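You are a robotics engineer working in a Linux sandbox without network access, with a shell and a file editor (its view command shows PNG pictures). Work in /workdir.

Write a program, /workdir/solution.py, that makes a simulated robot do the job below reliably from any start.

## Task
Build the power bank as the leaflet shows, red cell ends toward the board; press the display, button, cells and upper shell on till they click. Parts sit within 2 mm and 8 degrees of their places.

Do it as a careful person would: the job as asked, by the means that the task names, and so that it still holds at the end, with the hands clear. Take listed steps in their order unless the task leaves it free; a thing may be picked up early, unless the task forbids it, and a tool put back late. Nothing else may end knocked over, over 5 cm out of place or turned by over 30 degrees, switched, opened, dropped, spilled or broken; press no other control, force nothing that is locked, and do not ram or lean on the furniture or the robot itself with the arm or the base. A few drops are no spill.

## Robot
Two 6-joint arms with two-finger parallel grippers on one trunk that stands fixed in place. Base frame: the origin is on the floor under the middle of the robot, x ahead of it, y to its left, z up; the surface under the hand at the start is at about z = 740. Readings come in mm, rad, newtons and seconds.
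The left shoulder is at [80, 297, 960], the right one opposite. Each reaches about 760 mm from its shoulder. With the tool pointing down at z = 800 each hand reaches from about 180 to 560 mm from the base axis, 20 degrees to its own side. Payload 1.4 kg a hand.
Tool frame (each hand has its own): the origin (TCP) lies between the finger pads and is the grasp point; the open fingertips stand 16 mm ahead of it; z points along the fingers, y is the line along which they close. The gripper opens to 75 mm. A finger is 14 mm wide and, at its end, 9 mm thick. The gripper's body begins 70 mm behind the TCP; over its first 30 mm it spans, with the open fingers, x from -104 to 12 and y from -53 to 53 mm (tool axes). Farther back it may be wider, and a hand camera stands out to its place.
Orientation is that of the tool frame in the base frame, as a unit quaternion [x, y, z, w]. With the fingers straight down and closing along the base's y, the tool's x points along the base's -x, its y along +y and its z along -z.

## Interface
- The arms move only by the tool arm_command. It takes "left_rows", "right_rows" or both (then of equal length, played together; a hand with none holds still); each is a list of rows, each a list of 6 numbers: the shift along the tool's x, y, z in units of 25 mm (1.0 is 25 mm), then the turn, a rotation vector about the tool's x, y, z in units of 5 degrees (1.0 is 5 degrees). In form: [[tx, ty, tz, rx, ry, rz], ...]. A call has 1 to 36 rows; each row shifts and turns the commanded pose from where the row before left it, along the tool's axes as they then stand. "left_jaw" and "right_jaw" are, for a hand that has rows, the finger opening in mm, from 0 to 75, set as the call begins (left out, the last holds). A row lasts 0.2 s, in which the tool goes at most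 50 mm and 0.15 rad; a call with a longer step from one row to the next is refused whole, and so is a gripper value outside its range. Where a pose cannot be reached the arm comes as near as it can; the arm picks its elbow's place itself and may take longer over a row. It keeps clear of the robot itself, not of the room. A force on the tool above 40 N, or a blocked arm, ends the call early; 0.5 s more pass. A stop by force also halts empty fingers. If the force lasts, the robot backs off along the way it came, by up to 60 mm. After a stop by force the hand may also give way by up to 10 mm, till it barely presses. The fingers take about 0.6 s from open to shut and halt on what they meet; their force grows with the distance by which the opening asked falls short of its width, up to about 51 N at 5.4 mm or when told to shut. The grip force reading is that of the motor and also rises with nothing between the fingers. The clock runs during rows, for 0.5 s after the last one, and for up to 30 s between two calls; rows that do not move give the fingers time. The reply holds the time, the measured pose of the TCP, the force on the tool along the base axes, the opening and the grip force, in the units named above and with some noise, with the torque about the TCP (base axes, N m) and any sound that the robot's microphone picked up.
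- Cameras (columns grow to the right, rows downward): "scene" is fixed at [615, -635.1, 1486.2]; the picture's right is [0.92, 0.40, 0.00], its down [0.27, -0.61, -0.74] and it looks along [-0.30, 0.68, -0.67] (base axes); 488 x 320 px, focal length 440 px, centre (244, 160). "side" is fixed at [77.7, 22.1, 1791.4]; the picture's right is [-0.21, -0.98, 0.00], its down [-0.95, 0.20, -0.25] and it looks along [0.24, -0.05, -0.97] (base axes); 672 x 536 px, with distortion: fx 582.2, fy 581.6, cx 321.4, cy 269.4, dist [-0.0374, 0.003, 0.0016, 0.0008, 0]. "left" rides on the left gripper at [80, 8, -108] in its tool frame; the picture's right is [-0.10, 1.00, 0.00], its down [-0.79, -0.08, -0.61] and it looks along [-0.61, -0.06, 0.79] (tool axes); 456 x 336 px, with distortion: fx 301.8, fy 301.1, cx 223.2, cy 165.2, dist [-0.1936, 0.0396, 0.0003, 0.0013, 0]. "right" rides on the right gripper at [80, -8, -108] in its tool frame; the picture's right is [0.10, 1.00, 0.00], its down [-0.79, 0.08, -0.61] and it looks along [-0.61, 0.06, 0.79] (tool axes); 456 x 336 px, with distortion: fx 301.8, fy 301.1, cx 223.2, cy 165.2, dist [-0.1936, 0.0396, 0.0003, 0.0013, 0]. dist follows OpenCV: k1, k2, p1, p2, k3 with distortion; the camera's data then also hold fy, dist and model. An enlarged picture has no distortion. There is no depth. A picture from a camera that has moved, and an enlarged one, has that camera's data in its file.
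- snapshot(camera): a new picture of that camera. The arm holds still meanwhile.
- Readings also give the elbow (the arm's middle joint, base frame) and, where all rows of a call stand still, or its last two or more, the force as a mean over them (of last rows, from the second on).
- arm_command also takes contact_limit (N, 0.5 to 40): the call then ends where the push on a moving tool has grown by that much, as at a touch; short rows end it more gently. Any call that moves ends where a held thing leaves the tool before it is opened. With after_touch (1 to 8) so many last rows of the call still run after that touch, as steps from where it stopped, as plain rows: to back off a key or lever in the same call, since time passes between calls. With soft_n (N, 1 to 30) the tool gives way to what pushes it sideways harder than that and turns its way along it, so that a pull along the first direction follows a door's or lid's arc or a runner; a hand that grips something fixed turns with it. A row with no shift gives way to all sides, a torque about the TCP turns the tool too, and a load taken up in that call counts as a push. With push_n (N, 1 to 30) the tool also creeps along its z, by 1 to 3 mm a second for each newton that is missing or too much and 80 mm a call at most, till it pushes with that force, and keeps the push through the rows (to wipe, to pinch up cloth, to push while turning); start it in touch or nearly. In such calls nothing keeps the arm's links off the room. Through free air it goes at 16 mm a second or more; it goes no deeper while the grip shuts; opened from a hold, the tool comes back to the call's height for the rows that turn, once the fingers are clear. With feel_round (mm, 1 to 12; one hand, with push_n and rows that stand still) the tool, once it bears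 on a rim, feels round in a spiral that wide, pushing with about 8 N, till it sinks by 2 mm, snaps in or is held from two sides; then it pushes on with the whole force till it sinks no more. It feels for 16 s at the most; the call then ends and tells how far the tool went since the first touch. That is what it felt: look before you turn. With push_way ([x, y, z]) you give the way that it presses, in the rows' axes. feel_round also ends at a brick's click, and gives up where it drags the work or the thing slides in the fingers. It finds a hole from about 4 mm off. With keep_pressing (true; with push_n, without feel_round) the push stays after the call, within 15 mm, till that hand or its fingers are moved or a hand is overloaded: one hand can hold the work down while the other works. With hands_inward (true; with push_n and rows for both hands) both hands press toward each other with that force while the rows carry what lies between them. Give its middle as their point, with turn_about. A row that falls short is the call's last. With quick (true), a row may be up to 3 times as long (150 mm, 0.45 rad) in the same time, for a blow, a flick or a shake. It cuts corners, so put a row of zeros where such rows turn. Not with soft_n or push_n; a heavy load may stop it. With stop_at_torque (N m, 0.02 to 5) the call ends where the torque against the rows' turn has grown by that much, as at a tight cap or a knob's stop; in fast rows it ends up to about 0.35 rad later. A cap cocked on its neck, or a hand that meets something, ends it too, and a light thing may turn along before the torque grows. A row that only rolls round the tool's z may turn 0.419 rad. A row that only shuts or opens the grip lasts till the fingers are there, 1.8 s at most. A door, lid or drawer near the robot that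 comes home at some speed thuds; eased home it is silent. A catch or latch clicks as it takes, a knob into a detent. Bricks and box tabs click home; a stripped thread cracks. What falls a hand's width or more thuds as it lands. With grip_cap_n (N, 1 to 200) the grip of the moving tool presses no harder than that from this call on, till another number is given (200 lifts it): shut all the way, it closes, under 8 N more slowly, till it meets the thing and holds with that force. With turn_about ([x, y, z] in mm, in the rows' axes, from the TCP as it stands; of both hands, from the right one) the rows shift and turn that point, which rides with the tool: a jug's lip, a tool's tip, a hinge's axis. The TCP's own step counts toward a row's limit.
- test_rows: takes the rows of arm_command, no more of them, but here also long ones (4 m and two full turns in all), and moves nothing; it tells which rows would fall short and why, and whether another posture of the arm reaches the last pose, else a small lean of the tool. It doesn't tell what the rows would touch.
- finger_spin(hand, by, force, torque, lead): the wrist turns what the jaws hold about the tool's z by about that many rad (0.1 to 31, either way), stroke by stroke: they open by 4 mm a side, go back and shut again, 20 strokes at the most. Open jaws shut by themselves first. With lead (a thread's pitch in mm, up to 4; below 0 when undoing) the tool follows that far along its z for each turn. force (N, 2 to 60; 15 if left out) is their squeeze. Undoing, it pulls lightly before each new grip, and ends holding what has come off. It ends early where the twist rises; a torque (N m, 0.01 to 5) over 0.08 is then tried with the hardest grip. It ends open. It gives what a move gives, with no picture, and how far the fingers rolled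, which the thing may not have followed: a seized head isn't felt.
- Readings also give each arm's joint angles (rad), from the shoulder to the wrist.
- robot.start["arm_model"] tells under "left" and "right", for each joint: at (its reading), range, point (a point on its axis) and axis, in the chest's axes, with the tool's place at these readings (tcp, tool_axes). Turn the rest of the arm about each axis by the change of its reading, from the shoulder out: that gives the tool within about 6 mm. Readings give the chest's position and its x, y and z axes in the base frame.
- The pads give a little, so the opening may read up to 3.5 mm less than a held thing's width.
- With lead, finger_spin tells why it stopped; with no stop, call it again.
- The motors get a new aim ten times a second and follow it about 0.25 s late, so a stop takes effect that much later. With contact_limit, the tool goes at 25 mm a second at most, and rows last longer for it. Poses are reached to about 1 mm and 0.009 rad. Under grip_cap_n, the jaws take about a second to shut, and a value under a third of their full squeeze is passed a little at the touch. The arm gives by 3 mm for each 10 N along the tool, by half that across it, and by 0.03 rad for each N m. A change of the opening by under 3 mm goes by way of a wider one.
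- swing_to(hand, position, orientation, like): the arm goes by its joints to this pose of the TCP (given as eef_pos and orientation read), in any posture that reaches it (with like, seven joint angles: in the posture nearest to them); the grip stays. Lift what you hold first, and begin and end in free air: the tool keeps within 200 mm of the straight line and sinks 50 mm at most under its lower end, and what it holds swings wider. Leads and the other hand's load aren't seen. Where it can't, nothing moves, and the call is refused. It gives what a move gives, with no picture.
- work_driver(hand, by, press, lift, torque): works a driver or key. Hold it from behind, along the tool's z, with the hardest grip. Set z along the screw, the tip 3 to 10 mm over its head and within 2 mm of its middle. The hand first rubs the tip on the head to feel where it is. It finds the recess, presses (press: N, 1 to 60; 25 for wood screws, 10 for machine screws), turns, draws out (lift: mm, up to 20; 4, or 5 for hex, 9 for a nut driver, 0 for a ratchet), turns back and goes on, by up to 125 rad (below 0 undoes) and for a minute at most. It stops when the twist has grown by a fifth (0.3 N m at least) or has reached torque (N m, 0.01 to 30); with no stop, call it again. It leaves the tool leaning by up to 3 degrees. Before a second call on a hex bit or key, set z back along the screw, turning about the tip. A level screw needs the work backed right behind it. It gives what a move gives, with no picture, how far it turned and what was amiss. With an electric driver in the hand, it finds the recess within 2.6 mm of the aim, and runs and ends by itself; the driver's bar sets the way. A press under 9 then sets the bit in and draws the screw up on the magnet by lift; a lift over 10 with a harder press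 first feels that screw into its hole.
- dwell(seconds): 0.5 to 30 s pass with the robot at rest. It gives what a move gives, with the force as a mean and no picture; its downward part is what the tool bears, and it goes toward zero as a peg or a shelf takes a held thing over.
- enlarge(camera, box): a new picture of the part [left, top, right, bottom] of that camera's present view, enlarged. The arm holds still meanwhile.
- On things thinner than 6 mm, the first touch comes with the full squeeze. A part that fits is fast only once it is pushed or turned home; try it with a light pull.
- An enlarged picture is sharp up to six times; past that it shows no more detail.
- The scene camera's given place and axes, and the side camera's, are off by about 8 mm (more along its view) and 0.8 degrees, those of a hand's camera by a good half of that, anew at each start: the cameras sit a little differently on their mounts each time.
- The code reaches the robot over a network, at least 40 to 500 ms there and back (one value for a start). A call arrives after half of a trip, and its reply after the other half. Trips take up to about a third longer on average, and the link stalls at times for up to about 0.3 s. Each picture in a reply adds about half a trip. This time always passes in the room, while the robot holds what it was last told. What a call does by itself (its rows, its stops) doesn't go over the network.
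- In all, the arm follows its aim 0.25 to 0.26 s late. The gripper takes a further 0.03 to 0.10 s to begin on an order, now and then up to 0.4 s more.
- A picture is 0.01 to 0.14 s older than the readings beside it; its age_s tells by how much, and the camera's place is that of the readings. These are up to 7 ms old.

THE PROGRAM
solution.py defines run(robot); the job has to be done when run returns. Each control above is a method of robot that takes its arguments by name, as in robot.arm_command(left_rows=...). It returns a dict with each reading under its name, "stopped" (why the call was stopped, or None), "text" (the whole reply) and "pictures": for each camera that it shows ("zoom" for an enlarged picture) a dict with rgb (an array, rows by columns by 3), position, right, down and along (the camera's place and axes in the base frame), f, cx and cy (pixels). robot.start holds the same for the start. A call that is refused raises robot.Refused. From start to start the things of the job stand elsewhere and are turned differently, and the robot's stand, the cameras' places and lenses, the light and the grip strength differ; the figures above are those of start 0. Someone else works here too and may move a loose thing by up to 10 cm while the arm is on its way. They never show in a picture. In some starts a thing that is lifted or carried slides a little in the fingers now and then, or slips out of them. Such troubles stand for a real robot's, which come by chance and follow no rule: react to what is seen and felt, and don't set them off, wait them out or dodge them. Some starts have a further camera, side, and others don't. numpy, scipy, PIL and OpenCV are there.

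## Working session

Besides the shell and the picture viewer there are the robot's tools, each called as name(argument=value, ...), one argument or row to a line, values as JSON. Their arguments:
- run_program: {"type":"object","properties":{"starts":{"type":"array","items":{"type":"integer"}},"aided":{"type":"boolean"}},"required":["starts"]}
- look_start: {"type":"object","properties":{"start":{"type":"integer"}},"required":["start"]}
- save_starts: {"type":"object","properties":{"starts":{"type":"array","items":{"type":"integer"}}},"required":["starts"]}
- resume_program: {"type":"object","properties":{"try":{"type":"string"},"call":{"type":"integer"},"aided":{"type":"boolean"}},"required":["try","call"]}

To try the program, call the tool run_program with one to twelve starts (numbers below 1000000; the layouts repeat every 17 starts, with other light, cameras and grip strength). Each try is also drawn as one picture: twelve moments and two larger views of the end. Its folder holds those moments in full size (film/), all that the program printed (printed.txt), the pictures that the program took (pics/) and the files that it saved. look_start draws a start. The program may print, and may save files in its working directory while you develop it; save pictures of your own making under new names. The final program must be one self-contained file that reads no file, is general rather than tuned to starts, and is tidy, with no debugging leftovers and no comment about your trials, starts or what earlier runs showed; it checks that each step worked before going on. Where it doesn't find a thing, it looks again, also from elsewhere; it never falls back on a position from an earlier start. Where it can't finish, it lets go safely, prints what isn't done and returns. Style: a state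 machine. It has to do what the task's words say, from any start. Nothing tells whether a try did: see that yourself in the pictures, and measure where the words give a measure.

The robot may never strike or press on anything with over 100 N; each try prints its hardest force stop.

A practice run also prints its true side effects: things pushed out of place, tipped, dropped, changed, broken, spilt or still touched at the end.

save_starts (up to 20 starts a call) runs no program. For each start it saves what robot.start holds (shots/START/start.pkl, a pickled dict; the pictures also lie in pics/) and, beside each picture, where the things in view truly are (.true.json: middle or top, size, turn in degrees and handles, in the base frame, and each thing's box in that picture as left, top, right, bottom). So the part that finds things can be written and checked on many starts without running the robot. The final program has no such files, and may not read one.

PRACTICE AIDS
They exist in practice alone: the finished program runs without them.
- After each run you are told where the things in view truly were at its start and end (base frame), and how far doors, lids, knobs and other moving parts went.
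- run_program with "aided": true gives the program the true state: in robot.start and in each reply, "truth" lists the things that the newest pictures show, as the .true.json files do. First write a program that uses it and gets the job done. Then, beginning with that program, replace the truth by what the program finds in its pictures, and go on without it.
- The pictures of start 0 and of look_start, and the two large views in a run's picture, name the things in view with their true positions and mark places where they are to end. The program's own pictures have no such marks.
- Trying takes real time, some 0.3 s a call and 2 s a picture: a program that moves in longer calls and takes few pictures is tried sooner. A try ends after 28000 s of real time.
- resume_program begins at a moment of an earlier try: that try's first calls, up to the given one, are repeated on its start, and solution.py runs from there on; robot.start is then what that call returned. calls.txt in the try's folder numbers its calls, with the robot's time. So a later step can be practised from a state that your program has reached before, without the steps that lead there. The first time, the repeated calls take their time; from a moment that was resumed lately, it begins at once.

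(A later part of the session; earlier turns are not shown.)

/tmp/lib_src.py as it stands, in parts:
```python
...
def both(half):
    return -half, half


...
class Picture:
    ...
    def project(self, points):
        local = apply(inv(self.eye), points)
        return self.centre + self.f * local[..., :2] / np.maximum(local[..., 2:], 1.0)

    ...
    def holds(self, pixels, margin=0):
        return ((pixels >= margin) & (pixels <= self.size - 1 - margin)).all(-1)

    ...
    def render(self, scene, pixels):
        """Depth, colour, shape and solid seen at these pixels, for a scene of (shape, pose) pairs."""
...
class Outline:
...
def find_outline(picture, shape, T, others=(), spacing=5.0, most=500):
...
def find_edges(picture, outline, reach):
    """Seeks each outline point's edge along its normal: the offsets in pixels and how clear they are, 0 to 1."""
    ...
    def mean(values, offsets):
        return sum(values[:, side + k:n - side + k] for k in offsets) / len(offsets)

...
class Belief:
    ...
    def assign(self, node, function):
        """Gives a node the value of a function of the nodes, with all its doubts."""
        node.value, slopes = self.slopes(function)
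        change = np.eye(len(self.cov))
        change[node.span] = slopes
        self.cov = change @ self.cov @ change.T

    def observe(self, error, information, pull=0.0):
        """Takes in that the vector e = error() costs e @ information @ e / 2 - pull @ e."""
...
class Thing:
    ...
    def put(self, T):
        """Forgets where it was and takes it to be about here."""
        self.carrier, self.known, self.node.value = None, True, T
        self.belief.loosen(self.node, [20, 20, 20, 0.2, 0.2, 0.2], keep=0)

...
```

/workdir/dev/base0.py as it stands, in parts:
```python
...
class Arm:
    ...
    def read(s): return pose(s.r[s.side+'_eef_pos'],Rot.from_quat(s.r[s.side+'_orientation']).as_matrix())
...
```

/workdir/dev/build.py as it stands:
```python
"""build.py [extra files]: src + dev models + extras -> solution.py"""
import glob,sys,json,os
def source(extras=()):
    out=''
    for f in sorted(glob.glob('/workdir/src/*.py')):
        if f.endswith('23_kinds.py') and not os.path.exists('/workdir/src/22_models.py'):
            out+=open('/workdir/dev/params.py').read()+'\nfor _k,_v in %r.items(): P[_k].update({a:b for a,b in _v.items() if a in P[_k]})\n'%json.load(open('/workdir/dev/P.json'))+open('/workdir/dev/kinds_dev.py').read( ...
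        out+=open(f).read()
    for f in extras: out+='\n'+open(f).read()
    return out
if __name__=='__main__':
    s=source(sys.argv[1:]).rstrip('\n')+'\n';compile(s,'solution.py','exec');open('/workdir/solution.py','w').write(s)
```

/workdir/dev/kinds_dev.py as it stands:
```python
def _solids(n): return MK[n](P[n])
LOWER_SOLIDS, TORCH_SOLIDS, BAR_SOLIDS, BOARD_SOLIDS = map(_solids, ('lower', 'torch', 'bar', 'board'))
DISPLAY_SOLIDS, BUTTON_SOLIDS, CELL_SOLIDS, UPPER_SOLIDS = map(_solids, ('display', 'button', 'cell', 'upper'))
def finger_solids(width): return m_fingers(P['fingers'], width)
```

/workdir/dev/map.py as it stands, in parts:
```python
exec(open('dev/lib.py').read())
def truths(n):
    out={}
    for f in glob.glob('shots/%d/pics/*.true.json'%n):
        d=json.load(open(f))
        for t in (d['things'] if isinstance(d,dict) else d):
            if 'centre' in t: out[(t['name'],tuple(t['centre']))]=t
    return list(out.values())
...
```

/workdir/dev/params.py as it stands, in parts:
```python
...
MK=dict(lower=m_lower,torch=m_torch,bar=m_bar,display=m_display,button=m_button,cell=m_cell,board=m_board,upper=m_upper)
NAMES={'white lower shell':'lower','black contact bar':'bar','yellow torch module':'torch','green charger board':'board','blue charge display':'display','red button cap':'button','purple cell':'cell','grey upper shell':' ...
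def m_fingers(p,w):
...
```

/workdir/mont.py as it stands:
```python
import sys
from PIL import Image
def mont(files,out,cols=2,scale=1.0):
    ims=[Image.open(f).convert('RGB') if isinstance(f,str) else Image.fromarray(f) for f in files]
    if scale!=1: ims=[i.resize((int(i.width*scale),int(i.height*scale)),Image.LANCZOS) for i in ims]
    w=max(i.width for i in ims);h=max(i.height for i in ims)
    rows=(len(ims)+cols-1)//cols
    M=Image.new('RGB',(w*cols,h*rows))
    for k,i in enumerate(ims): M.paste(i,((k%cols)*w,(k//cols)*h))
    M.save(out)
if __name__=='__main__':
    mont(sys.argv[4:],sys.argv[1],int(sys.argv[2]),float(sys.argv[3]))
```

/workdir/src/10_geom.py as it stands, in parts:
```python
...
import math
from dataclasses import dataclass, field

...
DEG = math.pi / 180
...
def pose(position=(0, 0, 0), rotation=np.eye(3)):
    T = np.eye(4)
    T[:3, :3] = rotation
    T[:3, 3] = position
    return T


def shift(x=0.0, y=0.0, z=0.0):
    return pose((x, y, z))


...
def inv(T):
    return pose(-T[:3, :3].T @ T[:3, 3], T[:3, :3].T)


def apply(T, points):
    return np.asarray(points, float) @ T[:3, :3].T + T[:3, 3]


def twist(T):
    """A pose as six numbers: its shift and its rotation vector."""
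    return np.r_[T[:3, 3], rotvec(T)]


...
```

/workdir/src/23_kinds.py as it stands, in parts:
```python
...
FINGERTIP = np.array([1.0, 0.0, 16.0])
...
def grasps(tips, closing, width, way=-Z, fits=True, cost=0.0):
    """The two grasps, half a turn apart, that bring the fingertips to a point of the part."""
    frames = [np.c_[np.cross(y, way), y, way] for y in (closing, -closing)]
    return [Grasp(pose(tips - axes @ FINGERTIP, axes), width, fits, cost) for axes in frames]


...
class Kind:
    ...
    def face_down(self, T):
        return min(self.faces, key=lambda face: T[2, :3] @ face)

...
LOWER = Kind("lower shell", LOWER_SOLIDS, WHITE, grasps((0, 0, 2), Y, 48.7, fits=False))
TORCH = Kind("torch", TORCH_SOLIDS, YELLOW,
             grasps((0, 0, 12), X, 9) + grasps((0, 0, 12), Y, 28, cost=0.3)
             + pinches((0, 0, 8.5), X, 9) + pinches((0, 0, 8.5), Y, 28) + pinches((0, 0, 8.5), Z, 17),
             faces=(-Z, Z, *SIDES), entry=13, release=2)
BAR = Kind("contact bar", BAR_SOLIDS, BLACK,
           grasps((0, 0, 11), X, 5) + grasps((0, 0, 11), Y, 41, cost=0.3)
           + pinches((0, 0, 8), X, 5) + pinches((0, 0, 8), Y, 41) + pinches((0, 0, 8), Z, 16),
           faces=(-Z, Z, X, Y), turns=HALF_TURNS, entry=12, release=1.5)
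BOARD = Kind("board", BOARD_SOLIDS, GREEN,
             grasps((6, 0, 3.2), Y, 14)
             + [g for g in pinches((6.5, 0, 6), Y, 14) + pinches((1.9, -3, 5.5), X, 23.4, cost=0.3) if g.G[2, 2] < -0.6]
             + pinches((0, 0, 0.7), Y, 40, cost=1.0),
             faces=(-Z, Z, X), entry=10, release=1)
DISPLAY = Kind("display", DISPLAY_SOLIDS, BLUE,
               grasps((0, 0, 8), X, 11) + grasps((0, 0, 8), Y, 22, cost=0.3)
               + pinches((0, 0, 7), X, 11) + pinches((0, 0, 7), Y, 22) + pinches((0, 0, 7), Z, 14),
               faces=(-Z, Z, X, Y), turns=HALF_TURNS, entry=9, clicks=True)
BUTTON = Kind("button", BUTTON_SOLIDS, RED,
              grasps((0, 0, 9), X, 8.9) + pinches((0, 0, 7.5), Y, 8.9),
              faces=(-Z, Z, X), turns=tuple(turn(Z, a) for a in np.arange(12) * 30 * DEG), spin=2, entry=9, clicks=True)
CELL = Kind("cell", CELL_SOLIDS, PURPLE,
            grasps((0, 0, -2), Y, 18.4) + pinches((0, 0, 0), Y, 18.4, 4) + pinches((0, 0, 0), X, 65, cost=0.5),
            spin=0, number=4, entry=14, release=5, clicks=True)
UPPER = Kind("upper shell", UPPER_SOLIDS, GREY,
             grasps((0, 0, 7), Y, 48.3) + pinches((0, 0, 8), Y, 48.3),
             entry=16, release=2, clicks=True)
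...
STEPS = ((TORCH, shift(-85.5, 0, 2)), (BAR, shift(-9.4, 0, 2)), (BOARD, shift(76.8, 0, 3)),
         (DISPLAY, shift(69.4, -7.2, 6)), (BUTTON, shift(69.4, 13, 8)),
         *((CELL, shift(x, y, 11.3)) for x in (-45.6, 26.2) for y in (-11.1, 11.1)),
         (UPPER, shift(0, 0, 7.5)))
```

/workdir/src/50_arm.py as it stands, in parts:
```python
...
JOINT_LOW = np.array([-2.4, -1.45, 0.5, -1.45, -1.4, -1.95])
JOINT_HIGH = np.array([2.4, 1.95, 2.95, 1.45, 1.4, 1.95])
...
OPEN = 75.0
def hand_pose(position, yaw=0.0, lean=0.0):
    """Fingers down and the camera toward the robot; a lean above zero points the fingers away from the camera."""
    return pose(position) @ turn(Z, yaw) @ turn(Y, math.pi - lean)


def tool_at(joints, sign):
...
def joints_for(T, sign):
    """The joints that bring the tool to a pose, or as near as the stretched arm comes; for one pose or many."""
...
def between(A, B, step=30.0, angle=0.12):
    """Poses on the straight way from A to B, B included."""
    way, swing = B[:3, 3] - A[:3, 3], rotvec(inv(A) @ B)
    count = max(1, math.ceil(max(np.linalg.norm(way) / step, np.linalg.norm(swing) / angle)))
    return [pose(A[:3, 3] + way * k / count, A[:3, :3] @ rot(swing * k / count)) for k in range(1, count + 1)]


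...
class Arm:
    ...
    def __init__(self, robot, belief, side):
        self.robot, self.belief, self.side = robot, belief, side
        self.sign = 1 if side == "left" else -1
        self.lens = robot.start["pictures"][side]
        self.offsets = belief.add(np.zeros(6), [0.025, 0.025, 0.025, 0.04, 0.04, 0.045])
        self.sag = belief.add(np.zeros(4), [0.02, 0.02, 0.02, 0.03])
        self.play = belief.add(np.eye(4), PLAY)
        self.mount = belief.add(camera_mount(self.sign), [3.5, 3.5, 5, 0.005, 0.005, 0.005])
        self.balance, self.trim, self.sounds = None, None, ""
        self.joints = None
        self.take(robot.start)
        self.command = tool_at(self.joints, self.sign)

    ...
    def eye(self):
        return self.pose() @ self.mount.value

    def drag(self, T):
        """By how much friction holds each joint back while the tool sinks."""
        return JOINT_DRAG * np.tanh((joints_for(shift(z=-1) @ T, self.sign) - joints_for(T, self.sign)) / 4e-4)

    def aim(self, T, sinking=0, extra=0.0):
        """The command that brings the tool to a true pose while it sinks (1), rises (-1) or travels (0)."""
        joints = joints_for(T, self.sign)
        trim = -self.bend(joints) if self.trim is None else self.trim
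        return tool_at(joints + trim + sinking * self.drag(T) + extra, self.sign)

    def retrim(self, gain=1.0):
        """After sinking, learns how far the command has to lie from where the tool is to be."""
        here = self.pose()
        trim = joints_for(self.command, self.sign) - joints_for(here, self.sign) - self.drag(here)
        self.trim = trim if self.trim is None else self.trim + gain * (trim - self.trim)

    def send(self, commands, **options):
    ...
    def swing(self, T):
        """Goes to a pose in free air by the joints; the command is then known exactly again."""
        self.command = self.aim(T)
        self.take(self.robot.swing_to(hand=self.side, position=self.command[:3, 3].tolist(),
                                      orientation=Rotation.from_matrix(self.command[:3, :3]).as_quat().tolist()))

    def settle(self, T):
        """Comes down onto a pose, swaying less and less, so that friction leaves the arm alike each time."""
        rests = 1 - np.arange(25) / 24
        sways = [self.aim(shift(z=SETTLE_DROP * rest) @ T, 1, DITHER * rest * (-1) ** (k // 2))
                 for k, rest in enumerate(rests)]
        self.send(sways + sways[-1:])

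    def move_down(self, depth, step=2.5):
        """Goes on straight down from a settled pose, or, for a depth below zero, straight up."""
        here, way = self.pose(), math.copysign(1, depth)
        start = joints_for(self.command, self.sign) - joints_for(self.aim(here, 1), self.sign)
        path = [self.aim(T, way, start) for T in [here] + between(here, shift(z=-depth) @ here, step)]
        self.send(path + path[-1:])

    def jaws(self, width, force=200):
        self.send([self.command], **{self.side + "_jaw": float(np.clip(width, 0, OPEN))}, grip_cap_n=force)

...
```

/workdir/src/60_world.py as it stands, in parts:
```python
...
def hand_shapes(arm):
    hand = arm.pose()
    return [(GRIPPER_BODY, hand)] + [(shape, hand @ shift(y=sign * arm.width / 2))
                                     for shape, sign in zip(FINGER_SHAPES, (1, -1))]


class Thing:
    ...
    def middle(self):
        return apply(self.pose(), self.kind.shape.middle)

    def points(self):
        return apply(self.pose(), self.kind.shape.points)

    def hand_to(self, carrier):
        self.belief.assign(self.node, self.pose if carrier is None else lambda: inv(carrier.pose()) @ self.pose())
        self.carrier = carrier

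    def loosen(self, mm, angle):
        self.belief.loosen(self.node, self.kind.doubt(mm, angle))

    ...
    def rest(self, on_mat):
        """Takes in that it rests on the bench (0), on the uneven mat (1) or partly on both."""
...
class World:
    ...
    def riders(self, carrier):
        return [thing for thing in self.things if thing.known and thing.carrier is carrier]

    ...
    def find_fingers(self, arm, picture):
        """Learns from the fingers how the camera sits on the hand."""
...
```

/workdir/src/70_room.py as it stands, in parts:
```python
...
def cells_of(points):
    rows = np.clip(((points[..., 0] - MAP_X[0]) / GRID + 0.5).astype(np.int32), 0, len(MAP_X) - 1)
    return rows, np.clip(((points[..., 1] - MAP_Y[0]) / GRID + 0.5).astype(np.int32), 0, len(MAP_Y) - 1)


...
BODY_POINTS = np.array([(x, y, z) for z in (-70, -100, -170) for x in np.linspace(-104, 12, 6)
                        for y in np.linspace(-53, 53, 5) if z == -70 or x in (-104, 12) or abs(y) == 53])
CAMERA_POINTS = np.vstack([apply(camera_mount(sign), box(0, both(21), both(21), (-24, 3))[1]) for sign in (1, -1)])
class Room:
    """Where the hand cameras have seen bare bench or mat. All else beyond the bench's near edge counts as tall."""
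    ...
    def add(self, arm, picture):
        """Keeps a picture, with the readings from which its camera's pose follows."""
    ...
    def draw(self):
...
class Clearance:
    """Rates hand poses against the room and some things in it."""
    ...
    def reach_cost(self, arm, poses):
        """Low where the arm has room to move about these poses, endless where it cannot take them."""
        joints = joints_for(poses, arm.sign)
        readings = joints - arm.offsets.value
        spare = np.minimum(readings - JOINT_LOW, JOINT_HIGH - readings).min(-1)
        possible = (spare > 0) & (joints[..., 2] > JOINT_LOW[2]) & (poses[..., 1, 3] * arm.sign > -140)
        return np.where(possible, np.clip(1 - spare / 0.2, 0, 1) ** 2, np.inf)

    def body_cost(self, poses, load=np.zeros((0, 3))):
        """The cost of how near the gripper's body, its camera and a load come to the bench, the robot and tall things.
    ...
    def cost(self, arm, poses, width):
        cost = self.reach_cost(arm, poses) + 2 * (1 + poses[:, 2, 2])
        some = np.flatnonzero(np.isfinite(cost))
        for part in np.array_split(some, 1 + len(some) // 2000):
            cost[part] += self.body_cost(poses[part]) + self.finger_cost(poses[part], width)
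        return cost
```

```bash
cd /workdir && cat > src/80_plan.py <<'E'
# ---------------------------------------------------------------------------
# Planning: which hand takes a part how, and whether it must be set down on the way
# ---------------------------------------------------------------------------

LEAN_IN, LEAN_OUT = -38 * DEG, 45 * DEG
TIP_CORNERS = np.array([(-4.5, 0, 16), (6.5, 0, 16)])
CARRY_HEIGHT = BENCH_TOP + 45
HOME = np.array([300.0, 0.0])
HOPELESS = 100.0


def workable(poses, width, floor):
    """Hand poses with their lean limited and their fingertips kept off the floor, and what that costs."""
    lean = np.arctan2(-poses[:, 2, 0], -poses[:, 2, 2])
    excess = lean - np.clip(lean, LEAN_IN, LEAN_OUT)
    upright = np.tile(np.eye(4), (len(poses), 1, 1))
    upright[:, :3, :3] = Rotation.from_rotvec(np.outer(excess, Y)).as_matrix()
    poses = poses @ shift(*FINGERTIP) @ upright @ shift(*-FINGERTIP)
    lowest = (poses[:, 2, :3] @ TIP_CORNERS.T).min(1) + poses[:, 2, 3] - np.abs(poses[:, 2, 1]) * (width / 2 + 6)
    rise = np.clip(floor + 0.8 - lowest, 0, None)
    poses[:, 2, 3] += rise
    fine = (np.abs(excess) < 12 * DEG) & (np.abs(poses[:, 2, 1]) < 0.4) & (rise < 6)
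    return poses, np.where(fine, rise / 6 + 3 * np.abs(excess), np.inf)


@dataclass
class Move:
    thing: Thing
    arm: Arm
    grasp: Grasp
    turn: np.ndarray        # the turn of the part, leaving it alike, that goes with the grasp
    aside: np.ndarray       # where to set it down if it does not go into the shell; may be None
    direct: bool
    cost: float


class Planner:
    def __init__(self, world, room):
        self.world, self.room = world, room
        self.grudges = Counter()

    def clearance(self, *without):
        return Clearance(self.room, [thing for thing in self.world.things if thing.known and thing not in without
                                     and thing.carrier not in (*without, *self.world.arms)])

    def grasp_costs(self, clearance, kind, rests):
        """For each pose of a part at rest, each arm and each grasp: the cost of that hand pose."""
        floors = np.array([apply(T, kind.shape.points)[:, 2].min() for T in rests])
        costs = np.full((len(rests), 2, len(kind.grasps)), np.inf)
        for number, grasp in enumerate(kind.grasps):
            poses, cost = workable(rests @ grasp.G, grasp.width, floors)
            some = np.flatnonzero(np.isfinite(cost))
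            for side, arm in enumerate(self.world.arms if len(some) else ()):
                costs[some, side, number] = 1 + grasp.cost + cost[some] + clearance.cost(arm, poses[some], grasp.width)
        return costs

    def seat_costs(self, clearance, kind, seats):
        """As grasp_costs, for putting a part into its seat."""
        costs = np.full((len(seats), 2, len(kind.grasps)), np.inf)
        for number, grasp in enumerate(kind.grasps):
            for side, arm in enumerate(self.world.arms if grasp.fits else ()):
                costs[:, side, number] = 1 + clearance.cost(arm, seats @ grasp.G, grasp.width)
        return costs

    def resting_places(self, clearance, kind, faces):
        """Poses in which a part could be set down on bare bench, at places spread about the middle."""
        bare = self.room.bench & (clearance.wide <= BENCH_TOP)
        spots = np.array([(x, y, BENCH_TOP) for x in range(240, 521, 20) for y in range(-300, 321, 20)])
        edge = np.linspace(kind.shape.corners, kind.shape.corners[::-1], 15).reshape(-1, 3)
        edge = np.vstack([edge, kind.shape.points])
        places = []
        for face, yaw in itertools.product(faces, np.arange(12) * 30 * DEG):
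            T = kind.resting(face, (0, 0, 0), yaw)
            fits = spots[bare[cells_of(spots[:, None] + apply(T, edge))].all(1)]
            for wish in itertools.product((290, 370, 440), (-200, -70, 70, 200)):
                if len(fits):
                    places.append(pose(fits[np.linalg.norm(fits[:, :2] - wish, axis=1).argmin()]) @ T)
        return np.unique(np.reshape(places, (-1, 4, 4)), axis=0)

    def shell_costs(self, poses, steps):
        """For poses of the lower shell: the cost of the hardest of these steps."""
        clearance = Clearance(self.room, [])
        return np.max([self.seat_costs(clearance, kind, poses @ seat).min((1, 2)) for kind, seat in steps], 0)

    def plan(self, things, steps):
        """The first move on the cheapest way to bring one of these parts into the seat of the first step.

        For the lower shell: to a place at which all the steps can be done.
        """
        kind, shell = things[0].kind, self.world.shell
        upright = all(kind.face_down(thing.pose()) is kind.faces[0] for thing in things)
        clearance = self.clearance(*things[:1] if len(things) == 1 else ())
        places = self.resting_places(clearance, kind, kind.faces[:1] if upright else kind.faces)
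        costs = self.grasp_costs(clearance, kind, places) + 1
        if kind is LOWER:
            finish, resting = np.full(costs.shape[1:], np.inf), 10 * self.shell_costs(places, steps)
        else:
            finish = self.seat_costs(self.clearance(shell, *things), kind, (shell.pose() @ steps[0][1])[None])[0]
            resting = np.full(len(places), np.inf)
        for _ in range(4):
            onward = costs + resting[:, None, None]
            held = np.minimum(finish, onward.min(0, initial=np.inf))
            resting = np.minimum(resting, (costs + held).min((1, 2)))
        moves = []
        for thing in things:
            picks = self.grasp_costs(self.clearance(thing), kind, thing.pose() @ np.array(kind.turns))
            grudges = [[self.grudges[thing, arm, grasp] for grasp in kind.grasps] for arm in self.world.arms]
            total = picks + held + grudges
            alike, side, number = np.unravel_index(total.argmin(), total.shape)
            ways = onward[:, side, number]
            moves.append(Move(thing, self.world.arms[side], kind.grasps[number], kind.turns[alike],
                              places[ways.argmin()] if np.isfinite(ways).any() else None,
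                              bool(finish[side, number] <= held[side, number]), total.min()))
        return min(moves, key=lambda move: move.cost)

    def route(self, arm, goal):
        """Poses from where a hand is to a goal: up, across by the joints, and down, bowed away from tall things."""
        start, clearance = arm.pose(), self.clearance()
        load = np.vstack([TIP_CORNERS, *(apply(thing.node.value, thing.kind.shape.corners)
                                         for thing in self.world.riders(arm))])
        first, last = joints_for(start, arm.sign), joints_for(goal, arm.sign)
        shares = np.linspace(0, 1, 2 + int(np.abs((last - first) * (18, 14, 12, 10, 9, 9)).max()))
        level = np.array([tool_at(first + share * (last - first), arm.sign) for share in shares])
        lowest = (level[:, 2, :3] @ np.vstack([load, CAMERA_POINTS, BODY_POINTS]).T).min(1)
        level[:, 2, 3] = np.maximum(start[2, 3] + shares * (goal[2, 3] - start[2, 3]), CARRY_HEIGHT - lowest)
        bow = np.sqrt(np.sin(math.pi * shares).clip(0))
        homeward = HOME - level[:, :2, 3]
        homeward /= np.maximum(np.linalg.norm(homeward, axis=1, keepdims=True), 100)
        routes = []
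        for pull, lift in itertools.product((0, 50, 110), (0, 60)):
            path = level.copy()
            path[:, :3, 3] += bow[:, None] * np.c_[pull * homeward, np.full(len(path), lift)]
            cost = clearance.body_cost(path, load) + np.minimum(clearance.reach_cost(arm, path), 3)
            routes.append((cost.max() + cost.mean() + (pull + lift) / 100, len(routes), path))
        path = [start]
        for T in [*min(routes)[2], goal]:
            path += between(path[-1], T)
        return path[1:]


E
python3 - <<'E'
s=open('/workdir/src/10_geom.py').read()
s=s.replace("from dataclasses import dataclass, field","from collections import Counter\nfrom dataclasses import dataclass")
open('/workdir/src/10_geom.py','w').write(s)
s=open('/workdir/src/70_room.py').read()
s=s.replace("cost = self.reach_cost(arm, poses) + 2 * (1 + poses[:, 2, 2])","cost = self.reach_cost(arm, poses) + self.reach_cost(arm, shift(z=50) @ poses) + 2 * (1 + poses[:, 2, 2])")
open('/workdir/src/70_room.py','w').write(s)
s=open('/workdir/src/50_arm.py').read()
s=s.replace("return tool_at(joints + trim + sinking * self.drag(T) + extra, self.sign)","joints = joints + trim + sinking * self.drag(T) + extra\n        return tool_at(np.clip(joints, JOINT_LOW - 0.04, JOINT_HIGH + 0.04), self.sign)")
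open('/workdir/src/50_arm.py','w').write(s)
E
cat > src/90_job.py <<'E'
# ---------------------------------------------------------------------------
# The job, as a state machine: each state is a method that returns the next one
# ---------------------------------------------------------------------------

GRIP_FORCE = 20
HOVER = 7.0
SURVEY = (((265, 170, 1000), -2 * DEG), ((460, 170, 1000), 16 * DEG))


def gap(points, A, B):
    """How far apart, across the bench, these points of a body lie at two poses of it."""
    return float(np.linalg.norm((apply(A, points) - apply(B, points))[:, :2], axis=1).max())


class Job:
    def __init__(self, robot):
        self.world, self.room = World(robot), Room()
        self.planner = Planner(self.world, self.room)
        self.shell = self.world.shell
        self.placed = []        # the parts that sit in their seats, in the order of the steps
        self.busy = None        # the arm that is out over the bench
        self.move = None
        self.attempts = Counter()
        self.clicked = False

    def run(self):
        state = self.start
        while state is not None:
            state = state()

    # -- Skills ---------------------------------------------------------------

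    def park(self, arm):
        self.travel(arm, hand_pose((235, 290 * arm.sign, 1020)))
        self.busy = None

    def travel(self, arm, goal, width=None):
        if self.busy not in (None, arm):
            self.park(self.busy)
        self.busy = arm
        options = {} if width is None else {arm.side + "_jaw": float(min(width, OPEN))}
        path = [arm.aim(T) for T in self.planner.route(arm, goal)]
        arm.send(path + path[-1:], **options)

    def see(self, arm, thing, slack=1.5):
        return self.world.measure(arm, thing, arm.picture(thing.points(), 5 + 3 * slack), slack)

    def see_shell(self, arm, seat, slack=1.0):
        around = apply(self.shell.pose() @ seat, box(0, both(30), both(30), (0, 10))[1])
        return self.world.measure(arm, self.shell, arm.picture(around, 10), slack)

    def align(self, arm, wanted, look, points, tolerance):
        """Settles the hand on the pose wanted() till, after look(), these points of the hand are near enough."""
        for attempt in range(10):
            arm.settle(wanted())
            if not look():
                return False
            error = gap(points, arm.pose(), wanted())
            note("align", attempt, error, twist(inv(wanted()) @ arm.pose()))
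            arm.retrim(1.0 if attempt == 0 or error > 1.5 else 0.7)
            if error < tolerance * (1 + attempt / 8):
                return True
        return False

    def hand_for(self, thing, T):
        """The pose of the hand that holds a thing at T."""
        return T @ inv(thing.node.value)

    def let_go(self, arm, thing, play, carrier=None):
        arm.jaws(self.move.grasp.width + 2 * play)
        thing.hand_to(carrier)
        thing.loosen(2, 0.1)

    # -- States ---------------------------------------------------------------

    def start(self):
        for arm in self.world.arms:
            arm.swing(hand_pose((235, 290 * arm.sign, 1020)))
        return self.survey

    def survey(self):
        for arm in self.world.arms:
            for number, (position, lean) in enumerate(SURVEY):
                self.travel(arm, hand_pose(np.multiply(position, (1, arm.sign, 1)), 0, lean), OPEN)
                picture = arm.picture()
                if number == 0:
                    self.world.find_fingers(arm, picture)
                    tips = apply(arm.pose(), box(0, (0, 6), both(42), (-14, 16))[1])
                    self.world.find_fingers(arm, arm.picture(tips, 3))
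                self.room.add(arm, picture)
                spot_things(self.world, arm, picture)
        self.room.draw()
        return self.choose

    def choose(self):
        steps = STEPS[len(self.placed):]
        if not steps:
            return self.finish
        self.attempts[len(self.placed)] += 1
        if self.attempts[len(self.placed)] > 5:
            return self.finish
        kind = steps[0][0]
        if self.planner.shell_costs(self.shell.pose()[None], steps)[0] > 8:
            kind = LOWER
        things = [thing for thing in self.world.things if thing.kind is kind and thing.known and thing not in self.placed]
        if not things:
            return self.finish
        self.move = self.planner.plan(things, steps)
        note("move", kind.name, self.move.arm.side, kind.grasps.index(self.move.grasp), self.move.direct, self.move.cost)
        if self.move.cost > HOPELESS:
            return self.finish
        return self.pick

    def pick(self):
        thing, arm, grasp = self.move.thing, self.move.arm, self.move.grasp
        self.world.belief.assign(thing.node, lambda: thing.node.value @ self.move.turn)

        def grip_pose():
            return workable((thing.pose() @ grasp.G)[None], grasp.width, thing.points()[:, 2].min())[0][0]

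        def over(clear):
            T = grip_pose()
            return shift(z=thing.points()[:, 2].max() + clear - apply(T, TIP_CORNERS)[:, 2].min()) @ T

        self.travel(arm, over(40), grasp.width + 30)
        if not self.see(arm, thing, 4):
            note("not there")
            return self.choose
        if not self.align(arm, lambda: over(HOVER), lambda: self.see(arm, thing), [FINGERTIP], 1.2):
            return self.choose
        arm.jaws(grasp.width + 9)
        arm.move_down(arm.pose()[2, 3] - grip_pose()[2, 3])
        note("at grip", twist(inv(grip_pose()) @ arm.pose()))
        arm.jaws(0, GRIP_FORCE)
        note("width", arm.width)
        if abs(arm.width - grasp.width) > 4:
            arm.jaws(grasp.width + 9)
            arm.move_down(-30)
            return self.choose
        thing.hand_to(arm)
        across = np.abs(grasp.G[:3, 1])
        self.world.belief.loosen(thing.node, np.r_[0.4 + 3 * across, 0.2 - 0.18 * across])

        def off_centre():
            D = thing.node.value @ grasp.G
            return np.array([D[1, 3], D[1, 0], D[1, 2]])

        self.world.belief.observe(off_centre, np.diag(np.array([0.15, 0.008, 0.015]) ** -2))
        arm.move_down(-25, 5)
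        seen = self.see(arm, thing, 1.0)
        note("in hand", seen, twist(thing.node.value @ grasp.G))
        return self.insert if self.move.direct else self.set_aside

    def set_aside(self):
        thing, arm, grasp, place = self.move.thing, self.move.arm, self.move.grasp, self.move.aside

        def down():
            T = workable(self.hand_for(thing, place)[None], grasp.width, BENCH_TOP)[0][0]
            low = min(apply(T @ thing.node.value, thing.kind.shape.points)[:, 2].min(), apply(T, TIP_CORNERS)[:, 2].min())
            return shift(z=BENCH_TOP - low) @ T

        self.travel(arm, shift(z=40) @ down())
        self.see(arm, thing)
        arm.settle(shift(z=10) @ down())
        arm.retrim()
        arm.move_down(arm.pose()[2, 3] - down()[2, 3] + 0.5)
        self.let_go(arm, thing, 6)
        arm.move_down(-30, 5)
        thing.loosen(3, 0.2)
        thing.rest(0)
        note("set aside", self.see(arm, thing, 3), twist(inv(place) @ thing.pose()))
        return self.choose

    def insert(self):
        thing, arm, grasp = self.move.thing, self.move.arm, self.move.grasp
        kind, seat = STEPS[len(self.placed)]

        def over(height):
            return self.hand_for(thing, self.shell.pose() @ shift(z=height) @ seat)

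        aside = shift(y=30 if kind is UPPER else 0)
        self.travel(arm, over(kind.entry + 30) @ aside)
        if not self.world.measure(arm, self.shell, arm.picture(self.shell.points(), 10), 4):
            note("no shell")
        self.see(arm, thing)
        corners = apply(thing.node.value, kind.shape.corners)
        if kind is UPPER:
            self.align(arm, lambda: over(kind.entry + HOVER) @ aside,
                       lambda: self.world.measure(arm, self.shell, arm.picture(self.shell.points(), 5), 1), corners, 2)
        ok = self.align(arm, lambda: over(kind.entry + HOVER),
                        lambda: self.see(arm, thing, 0.7) and (kind is UPPER or self.see_shell(arm, seat)), corners,
                        0.8 if kind is UPPER else 0.5)
        note("aligned", ok, "in hand", twist(thing.node.value @ grasp.G))
        arm.move_down(arm.pose()[2, 3] - over(kind.release)[2, 3])
        self.see(arm, thing, 0.7)
        kind is UPPER or self.see_shell(arm, seat)
        note("down", twist(inv(self.shell.pose() @ seat) @ thing.pose()), "force", arm.reply[arm.side + "_force"])
        self.let_go(arm, thing, 1.8 if kind is CELL else 4, self.shell)
        before = arm.pose()
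        arm.move_down(-8)
        note("rose", twist(inv(before) @ arm.pose()))
        arm.send([arm.aim(shift(z=10) @ arm.pose(), -1)], **{arm.side + "_jaw": 60})
        self.inspect(arm, thing, seat)
        if kind.clicks:
            self.press(arm, thing, seat, before)
        self.placed.append(thing)
        return self.choose

    def inspect(self, arm, thing, seat):
        self.shell.loosen(1, 0.01)
        self.shell.rest(0)
        thing.known = False
        a = self.see_shell(arm, seat)
        thing.known = True
        thing.loosen(2, 0.05)
        b = self.see(arm, thing, 2)
        note("INSPECT", thing.kind.name, a, b, twist(thing.node.value))

    def press(self, arm, thing, seat, like):
        top = apply(thing.pose(), (0, 0, thing.kind.shape.high[2]))
        T = pose(top, like[:3, :3]) @ shift(*-FINGERTIP)
        arm.jaws(6 if thing.kind is CELL else 1)
        self.align(arm, lambda: shift(z=HOVER) @ T, lambda: True, [FINGERTIP], 1.0)
        arm.move_down(arm.pose()[2, 3] - T[2, 3])
        command = arm.command
        for depth in range(3, 22, 3):
            try:
                arm.send([shift(z=-depth) @ command] * 2)
            except Blocked as trouble:
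                note(trouble)
                break
            note("press", depth, "moved", twist(inv(T) @ arm.pose())[:3], arm.reply[arm.side + "_force"], sounds(arm))
            if sounds(arm):
                break
        arm.send([arm.aim(shift(z=h) @ T, -1) for h in (0, 5, 10, 20, 20)])
        arm.jaws(60)
        self.inspect(arm, thing, seat)

    def finish(self):
        if self.busy is not None:
            self.park(self.busy)


def run(robot):
    Job(robot).run()
E
cat > dev/hooks.py <<'E'
# ---- development hooks ----
import pickle, time, os, traceback
NAMES={'white lower shell':LOWER,'black contact bar':BAR,'yellow torch module':TORCH,'green charger board':BOARD,'blue charge display':DISPLAY,'red button cap':BUTTON,'purple cell':CELL,'grey upper shell':UPPER}
DEV=dict(calls=0,n=0,truth=[],log=[],t0=time.time());NOTES=open('notes.txt','w')
def note(*a):
    def f(x):
        if isinstance(x,np.ndarray) and x.shape==(6,): return '[%.1f %.1f %.1f | %.1f %.1f %.1f]'%(*x[:3],*x[3:]/DEG)
        if isinstance(x,np.ndarray): return str(np.round(x,1).tolist())
        return '%.2f'%x if isinstance(x,float) else str(x)
    NOTES.write('%d %s\n'%(DEV['calls'],' '.join(map(f,a))));NOTES.flush()
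def sounds(arm): return [l for l in arm.sounds.split('\n') if l and not l.startswith(('left_','right_','time_s','chest','left joints','right joints'))]
class Proxy:
    def __init__(s,robot): s.robot=robot;s.start=robot.start;s.Refused=robot.Refused;DEV['truth']=robot.start.get('truth',[])
    def __getattr__(s,name):
        def call(**k):
            r=getattr(s.robot,name)(**k);DEV['calls']+=1
            if r.get('truth'):DEV['truth']=r['truth']
            if name in('enlarge','snapshot'):DEV['pic']=list(r['pictures'].values())[0]
            extra=[l for l in r['text'].split('\n') if l and not l.startswith(('left_','right_','time_s','chest','left joints','right joints','truth'))]
            if extra and name!='enlarge':note('  reply',r['stopped'],[l[:150] for l in extra])
            return r
        return call
def overlay(pic,items,others=(),text=''):
    im=np.clip(pic.rgb,0,255).astype('u1')
    for shape,T in items:
        o=find_outline(pic,shape,T,others)
        if not len(o.points): continue
        off,cl=find_edges(pic,o,3)
        for p,a,c in zip(o.pixels,off,cl):
            cv2.circle(im,tuple(int(round(v*16)) for v in p),12,(0,255,0) if abs(a)<1.3 and c>.15 else (255,0,255),-1,cv2.LINE_AA,4)
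    cv2.putText(im,text,(4,14),0,0.5,(255,255,0),1)
    return im
_fit=fit_shape
def fit_shape(picture,shape,T,prior,spread,others=(),*a,**k):
    f=_fit(picture,shape,T,prior,spread,others,*a,**k);DEV['fit']=(f,shape,others,prior);return f
_measure=World.measure
def measure(self,arm,thing,picture,*a,**k):
    ok=_measure(self,arm,thing,picture,*a,**k);f,shape,others,prior=DEV['fit'];DEV['n']+=1
    cv2.imwrite('m%03d_%d_%s.jpg'%(DEV['calls'],DEV['n'],thing.kind.name[:3]),overlay(picture,[(shape,f.T)],others,'%d %s %s %.2f %d'%(DEV['calls'],thing.kind.name,ok,f.support,f.count))[...,::-1])
    note('  see',thing.kind.name,ok,f.support,f.count,twist(inv(prior)@f.T))
    DEV['log'].append(dict(call=DEV['calls'],kind=thing.kind.name,ok=ok,support=f.support,side=arm.side,balance=arm.balance,f=picture.f,centre=picture.centre,eye=picture.eye,T=f.T,width=arm.width,hand=arm.pose(),me=self.things.index(thing),
        things=[(t.kind.name,t.pose(),'arm' if isinstance(t.carrier,Arm) else 'shell' if t.carrier else None) if t.known else None for t in self.things]))
    return ok
World.measure=measure
def run(robot):
    job=Job(Proxy(robot));DEV['job']=job
    try: job.run()
    except Exception: note(traceback.format_exc());print('CRASH',traceback.format_exc()[-300:])
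    finally:
        for a in job.world.arms: note(a.side,'offsets',a.offsets.value*100,'sag',a.sag.value*1000)
        note('real time',time.time()-DEV['t0']);pickle.dump(DEV['log'],open('log.pkl','wb'))
E
cat > dev/aided.py <<'E'
def spot_things(world,arm,picture):
    for t in DEV['truth']:
        kind=NAMES.get(t['name'])
        if kind is None: continue
        same=[x for x in world.things if x.kind is kind]
        old=[x for x in same if x.known and np.linalg.norm(x.middle()-t['centre'])<25]
        if not picture.holds(picture.project(np.array(t['centre'])),10) or picture.render(hand_shapes(arm),picture.project(np.array([t['centre']])))[2][0]>=0: continue
        thing=(old+[x for x in same if not x.known]+same)[0]
        if not old:
            mat=float(t['foot_top_z'][0]>741.5 or 0<t['tilt']<45)
            thing.put(kind.resting(kind.faces[0] if t['tilt']<45 else X,(*t['centre'][:2],740+3*mat),t['yaw']*DEG))
            world.belief.loosen(thing.node,[2,2,2,.2,.2,.03],keep=0);thing.rest(mat)
        world.measure(arm,thing,arm.picture(thing.points(),30),1)
E
python3 dev/build.py dev/hooks.py dev/aided.py
```

```text
(no output)
```

run_program(
  starts=[14],
  aided=true,
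)

```text
start 14: the program ran to its end; ended at 26 s after 28 calls; force stops 0; side effects: none; picture: runs/015_start14/film.png
truly, at the start (base frame, mm): white lower shell middle [277.0, 0.0, 747.0], turned -75.0 degrees; black contact bar middle [465.0, -266.0, 748.0], turned 173.0 degrees; yellow torch module middle [327.0, -134.0, 748.0], turned -68.0 degrees; green charger board middle [457.0, -31.0, 747.0], turned -139.0 degrees; blue charge display middle [324.0, -251.0, 747.0], turned 149.0 degrees; red button cap middle [470.0, 275.0, 748.0], turned -52.0 degrees; purple cell middle [510.0, 177.0, 752.0], turned 91.0 degrees; purple cell middle [462.0, -115.0, 752.0], turned 168.0 degrees; purple cell middle [534.0, 236.0, 752.0], turned -2.0 degrees; purple cell middle [414.0, 328.0, 749.0], turned 106.0 degrees; grey upper shell middle [306.0, 238.0, 748.0], turned 67.0 degrees; red banana plug middle [430.0, -378.0, 745.0], turned -90.0 degrees; red test lead middle [320.0, -410.0, 743.0]; leaflet middle [691.0, 32.0, 873.0], turned -90.0 degrees
truly, at the end (base frame, mm): white lower shell middle [277.0, 0.0, 747.0], turned -75.0 degrees; black contact bar middle [465.0, -266.0, 748.0], turned 173.0 degrees; yellow torch module middle [327.0, -134.0, 748.0], turned -68.0 degrees; green charger board middle [457.0, -31.0, 747.0], turned -139.0 degrees; blue charge display middle [324.0, -251.0, 747.0], turned 149.0 degrees; red button cap middle [470.0, 275.0, 748.0], turned -52.0 degrees; purple cell middle [510.0, 177.0, 752.0], turned 91.0 degrees; purple cell middle [462.0, -115.0, 752.0], turned 168.0 degrees; purple cell middle [534.0, 236.0, 752.0], turned -2.0 degrees; purple cell middle [414.0, 328.0, 749.0],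 turned 106.0 degrees; grey upper shell middle [306.0, 238.0, 748.0], turned 67.0 degrees; red banana plug middle [430.0, -378.0, 745.0], turned -90.0 degrees; leaflet middle [691.0, 32.0, 873.0], turned -90.0 degrees; red banana plug middle [430.0, -442.0, 745.0], turned -90.0 degrees; red test lead middle [320.0, -410.0, 743.0]; black banana plug middle [430.0, -508.0, 745.0], turned -90.0 degrees
CRASH                  ~~~~~~~~~~~~~~^^^^^^^^^^^^^
  File "solution.py", line 1082, in body_cost
    low = (points[..., 2] - self.wide[where])[:, :len(points[0]) - len(load)].min(1)
                                                      ~~~~~~^^^
IndexError: index 0 is out of bounds for axis 0 with size 0
```

```bash
cd /workdir && df -h . | tail -1; ls runs/015_start14 runs/015_start14/pics | head -50; cat runs/015_start14/notes.txt | head -40
```

```text
/dev/vda        252G  2.1G   80G   3% /
runs/015_start14:
calls.txt
film
film.png
log.pkl
m006_1_low.jpg
m007_2_tor.jpg
m008_3_but.jpg
m009_4_cel.jpg
m010_5_cel.jpg
m011_6_cel.jpg
m012_7_cel.jpg
m013_8_upp.jpg
m016_9_cel.jpg
m017_10_cel.jpg
m022_11_low.jpg
m023_12_tor.jpg
m024_13_dis.jpg
m025_14_but.jpg
m026_15_cel.jpg
notes.txt
pics
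printed.txt
solution.py

runs/015_start14/pics:
000_left.json
000_left.png
000_right.json
000_right.png
000_scene.json
000_scene.png
000_side.json
000_side.png
005_zoom.json
005_zoom.png
006_zoom.json
006_zoom.png
007_zoom.json
007_zoom.png
008_zoom.json
008_zoom.png
009_zoom.json
009_zoom.png
010_zoom.json
010_zoom.png
011_zoom.json
011_zoom.png
012_zoom.json
012_zoom.png
6   see lower shell True 0.80 185 [0.6 4.6 -1.3 | 0.3 0.3 1.1]
7   see torch True 0.99 85 [0.5 1.8 -1.1 | 0.1 1.2 -0.2]
8   see button True 0.93 26 [-0.4 0.0 -0.7 | 0.8 -0.3 0.0]
9   see cell True 0.87 99 [-0.4 -3.6 -2.8 | 0.2 -2.3 1.6]
10   see cell True 0.75 69 [-0.3 0.6 -0.2 | -0.0 -0.1 -0.3]
11   see cell True 0.83 83 [1.5 0.6 -0.3 | -0.0 -0.0 0.7]
12   see cell True 0.99 85 [0.8 0.2 -1.4 | 0.0 2.9 -2.3]
13   see upper shell True 0.56 84 [-0.7 -1.2 -0.4 | -0.2 0.0 0.0]
16   see cell True 0.95 118 [-1.6 -0.3 -0.1 | -0.1 -1.7 0.8]
17   see cell True 0.89 113 [-1.8 -0.2 2.2 | 0.1 1.5 1.1]
22   see lower shell True 0.93 157 [0.4 2.1 4.3 | -1.7 0.8 -5.4]
23   see torch True 0.99 67 [-0.9 0.7 -2.2 | 0.9 0.7 0.4]
24   see display True 0.84 66 [-0.1 0.7 -0.5 | 0.1 0.3 0.7]
25   see button True 1.00 24 [-2.1 -1.3 -4.5 | 1.6 0.5 0.1]
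26   see cell True 0.85 88 [-0.8 0.3 -0.6 | -0.0 0.2 0.1]
28 Traceback (most recent call last):
  File "solution.py", line 1536, in run
    try: job.run()
         ~~~~~~~^^
  File "solution.py", line 1272, in run
    state = state()
  File "solution.py", line 1346, in choose
    if self.planner.shell_costs(self.shell.pose()[None], steps)[0] > 8:
       ~~~~~~~~~~~~~~~~~~~~~~~~^^^^^^^^^^^^^^^^^^^^^^^^^^^^^^^^
  File "solution.py", line 1186, in shell_costs
    return np.max([self.seat_costs(clearance, kind, poses @ seat).min((1, 2)) for kind, seat in steps], 0)
                   ~~~~~~~~~~~~~~~^^^^^^^^^^^^^^^^^^^^^^^^^^^^^^^
  File "solution.py", line 1165, in seat_costs
    costs[:, side, number] = 1 + clearance.cost(arm, seats @ grasp.G, grasp.width)
                                 ~~~~~~~~~~~~~~^^^^^^^^^^^^^^^^^^^^^^^^^^^^^^^^^^^
  File "solution.py", line 1100, in cost
    cost[part] += self.body_cost(poses[part]) + self.finger_cost(poses[part], width)
                  ~~~~~~~~~~~~~~^^^^^^^^^^^^^
  File "solution.py", line 1082, in body_cost
    low = (points[..., 2] - self.wide[where])[:, :len(points[0]) - len(load)].min(1)
                                                      ~~~~~~^^^
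IndexError: index 0 is out of bounds for axis 0 with size 0

28 left offsets [-0.2 -0.4 -0.5 | 66.3 28.6 97.8] sag [-1.1, 1.9, 2.9, -2.8]
28 right offsets [3.9 -2.7 1.6 | -148.5 217.7 -268.2] sag [5.6, 1.3, 0.1, -0.0]
```

```bash
cd /workdir && python3 - <<'E'
s=open('src/70_room.py').read()
s=s.replace("[:, :len(points[0]) - len(load)]","[:, :points.shape[1] - len(load)]")
open('src/70_room.py','w').write(s)
s=open('src/90_job.py').read()
s=s.replace("SURVEY = (((265, 170, 1000), -2 * DEG), ((460, 170, 1000), 16 * DEG))","SURVEY = (((260, 170, 1000), -6 * DEG), ((390, 170, 1000), 0), ((465, 150, 1000), 16 * DEG))")
open('src/90_job.py','w').write(s)
s=open('dev/hooks.py').read()
s=s.replace("DEV['calls']+=1\n","DEV['calls']+=1\n            DEV['replies'].append((name,k,dict(r,pictures={c:{a:b for a,b in p.items() if a!='rgb'} for c,p in r.get('pictures',{}).items()})))\n")
s=s.replace("log=[],","log=[],replies=[],").replace("pickle.dump(DEV['log'],open('log.pkl','wb'))","pickle.dump(DEV['log'],open('log.pkl','wb'));pickle.dump((robot.start,DEV['replies']),open('replies.pkl','wb'))")
s=s.replace("a.offsets.value*100,","(a.offsets.value*1000).round().tolist(),")
open('dev/hooks.py','w').write(s)
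E
cat > dev/replay.py <<'E'
"""replay(folder): runs that folder's solution.py (or given source) on its recorded replies; returns its globals."""
import pickle,os,sys,glob,numpy as np
from PIL import Image
class Done(BaseException): pass
class Replay:
    class Refused(Exception): pass
    def __init__(s,folder,upto=None):
        s.folder=os.path.abspath(folder);s.start,s.replies=pickle.load(open(folder+'/replies.pkl','rb'));s.n=0;s.upto=upto or len(s.replies)
    def __getattr__(s,name):
        def call(**k):
            if s.n>=s.upto: raise Done()
            was,args,r=s.replies[s.n];s.n+=1
            if was=='refused': raise s.Refused(r)
            if was!=name: print('diverged at',s.n,was,name);raise Done()
            r=dict(r,pictures={c:dict(p,rgb=np.array(Image.open('%s/pics/%03d_%s.png'%(s.folder,s.n,c)).convert('RGB'))) for c,p in r['pictures'].items()})
            return r
        return call
def replay(folder,upto=None,source=None):
    robot=Replay(folder,upto);src=source or open(folder+'/solution.py').read();here=os.getcwd();os.makedirs('/tmp/replay',exist_ok=True);os.chdir('/tmp/replay')
    open('/tmp/replay/src.py','w').write(src);G={'__name__':'builtins'};exec(compile(src,'/tmp/replay/src.py','exec'),G)
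    try: G['run'](robot)
    except Done: pass
    finally: os.chdir(here)
    return G
E
cat >> dev/aided.py <<'E'
_choose=Job.choose
def choose(self):
    for t in self.world.arms[0].robot.start['truth']:
        kind=NAMES.get(t['name'])
        if kind is None or kind is CELL: continue
        thing=[x for x in self.world.things if x.kind is kind][0]
        if not thing.known and not self.placed:
            note('UNSEEN',kind.name);mat=float(t['foot_top_z'][0]>741.5 or 0<t['tilt']<45)
            thing.put(kind.resting(kind.faces[0] if t['tilt']<45 else X,(*t['centre'][:2],740+3*mat),t['yaw']*DEG))
            self.world.belief.loosen(thing.node,[2,2,2,.2,.2,.03],keep=0);thing.rest(mat)
    return _choose(self)
Job.choose=choose
E
python3 dev/build.py dev/hooks.py dev/aided.py; python3 - <<'E'
exec(open('dev/lib.py').read())
class R: start=pickle.load(open('shots/14/start.pkl','rb'))
exec(open('dev/map.py').read().split("if __name__")[0].split('\n',1)[1])
KN={'white lower shell':LOWER,'black contact bar':BAR,'yellow torch module':TORCH,'green charger board':BOARD,'blue charge display':DISPLAY,'red button cap':BUTTON,'purple cell':CELL,'grey upper shell':UPPER}
job=Job(R);w=job.world;job.room.bench[:]=True
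for t in truths(14):
    k=KN.get(t['name'])
    if k:[x for x in w.things if x.kind is k and not x.known][0].put(k.resting(k.faces[0],(*t['centre'][:2],t['foot_top_z'][0]),t['yaw']*DEG))
print(job.planner.shell_costs(w.shell.pose()[None],STEPS))
for i,(k,s) in enumerate(STEPS):
    t0=time.time();m=job.planner.plan([t for t in w.things if t.kind is k and t.known],STEPS[i:]);print(k.name,m.arm.side,k.grasps.index(m.grasp),m.direct,m.cost,time.time()-t0,len(job.planner.route(m.arm,m.thing.pose()@m.grasp.G)));m.thing.known=False
E
```

```text
[1.]
torch right 1 True 2.0 0.7572505474090576 17
contact bar right 1 True 2.0 0.6823644638061523 18
board left 0 True 2.001815704592534 0.7613697052001953 41
display right 1 True 2.0 0.5892181396484375 31
button left 1 True 2.0 0.40768957138061523 16
cell right 1 True 2.0 1.1074531078338623 14
cell left 0 True 2.0000000000000004 0.8951959609985352 27
cell left 0 True 2.0048263084784432 0.7194216251373291 27
cell left 48 False 6.136296694843727 0.6124815940856934 19
upper shell left 0 True 2.0 0.3120598793029785 13
```

run_program(
  starts=[14],
  aided=true,
)

```text
start 14: the program ran to its end; ended at 1013 s after 496 calls; force stops 0; side effects: none; picture: runs/016_start14/film.png
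truly, at the start (base frame, mm): white lower shell middle [277.0, 0.0, 747.0], turned -75.0 degrees; black contact bar middle [465.0, -266.0, 748.0], turned 173.0 degrees; yellow torch module middle [327.0, -134.0, 748.0], turned -68.0 degrees; green charger board middle [457.0, -31.0, 747.0], turned -139.0 degrees; blue charge display middle [324.0, -251.0, 747.0], turned 149.0 degrees; red button cap middle [470.0, 275.0, 748.0], turned -52.0 degrees; purple cell middle [510.0, 177.0, 752.0], turned 91.0 degrees; purple cell middle [462.0, -115.0, 752.0], turned 168.0 degrees; purple cell middle [534.0, 236.0, 752.0], turned -2.0 degrees; purple cell middle [414.0, 328.0, 749.0], turned 106.0 degrees; grey upper shell middle [306.0, 238.0, 748.0], turned 67.0 degrees; red banana plug middle [430.0, -378.0, 745.0], turned -90.0 degrees; red test lead middle [320.0, -410.0, 743.0]; leaflet middle [691.0, 32.0, 873.0], turned -90.0 degrees
truly, at the end (base frame, mm): white lower shell middle [265.0, 1.0, 747.0], turned -72.0 degrees; black contact bar middle [263.0, 10.0, 750.0], turned 108.0 degrees; yellow torch module middle [239.0, 83.0, 751.0], turned -72.0 degrees; green charger board middle [289.0, -71.0, 749.0], turned -72.0 degrees; blue charge display middle [280.0, -66.0, 754.0], turned 108.0 degrees; red button cap middle [299.0, -60.0, 757.0], turned -71.0 degrees; purple cell middle [241.0, 41.0, 752.0], turned -72.0 degrees; purple cell middle [262.0, 47.0, 752.0], turned -72.0 degrees; purple cell middle [309.0, -14.0, 749.0], turned -69.0 degrees; purple cell middle [284.0, -21.0, 752.0], turned -72.0 degrees; grey upper shell middle [263.0, 3.0, 760.0], turned -72.0 degrees; red test lead middle [320.0, -410.0, 743.0]; red banana plug middle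 [430.0, -378.0, 745.0], turned -90.0 degrees; red banana plug middle [430.0, -442.0, 745.0], turned -90.0 degrees; black banana plug middle [430.0, -508.0, 745.0], turned -90.0 degrees
```

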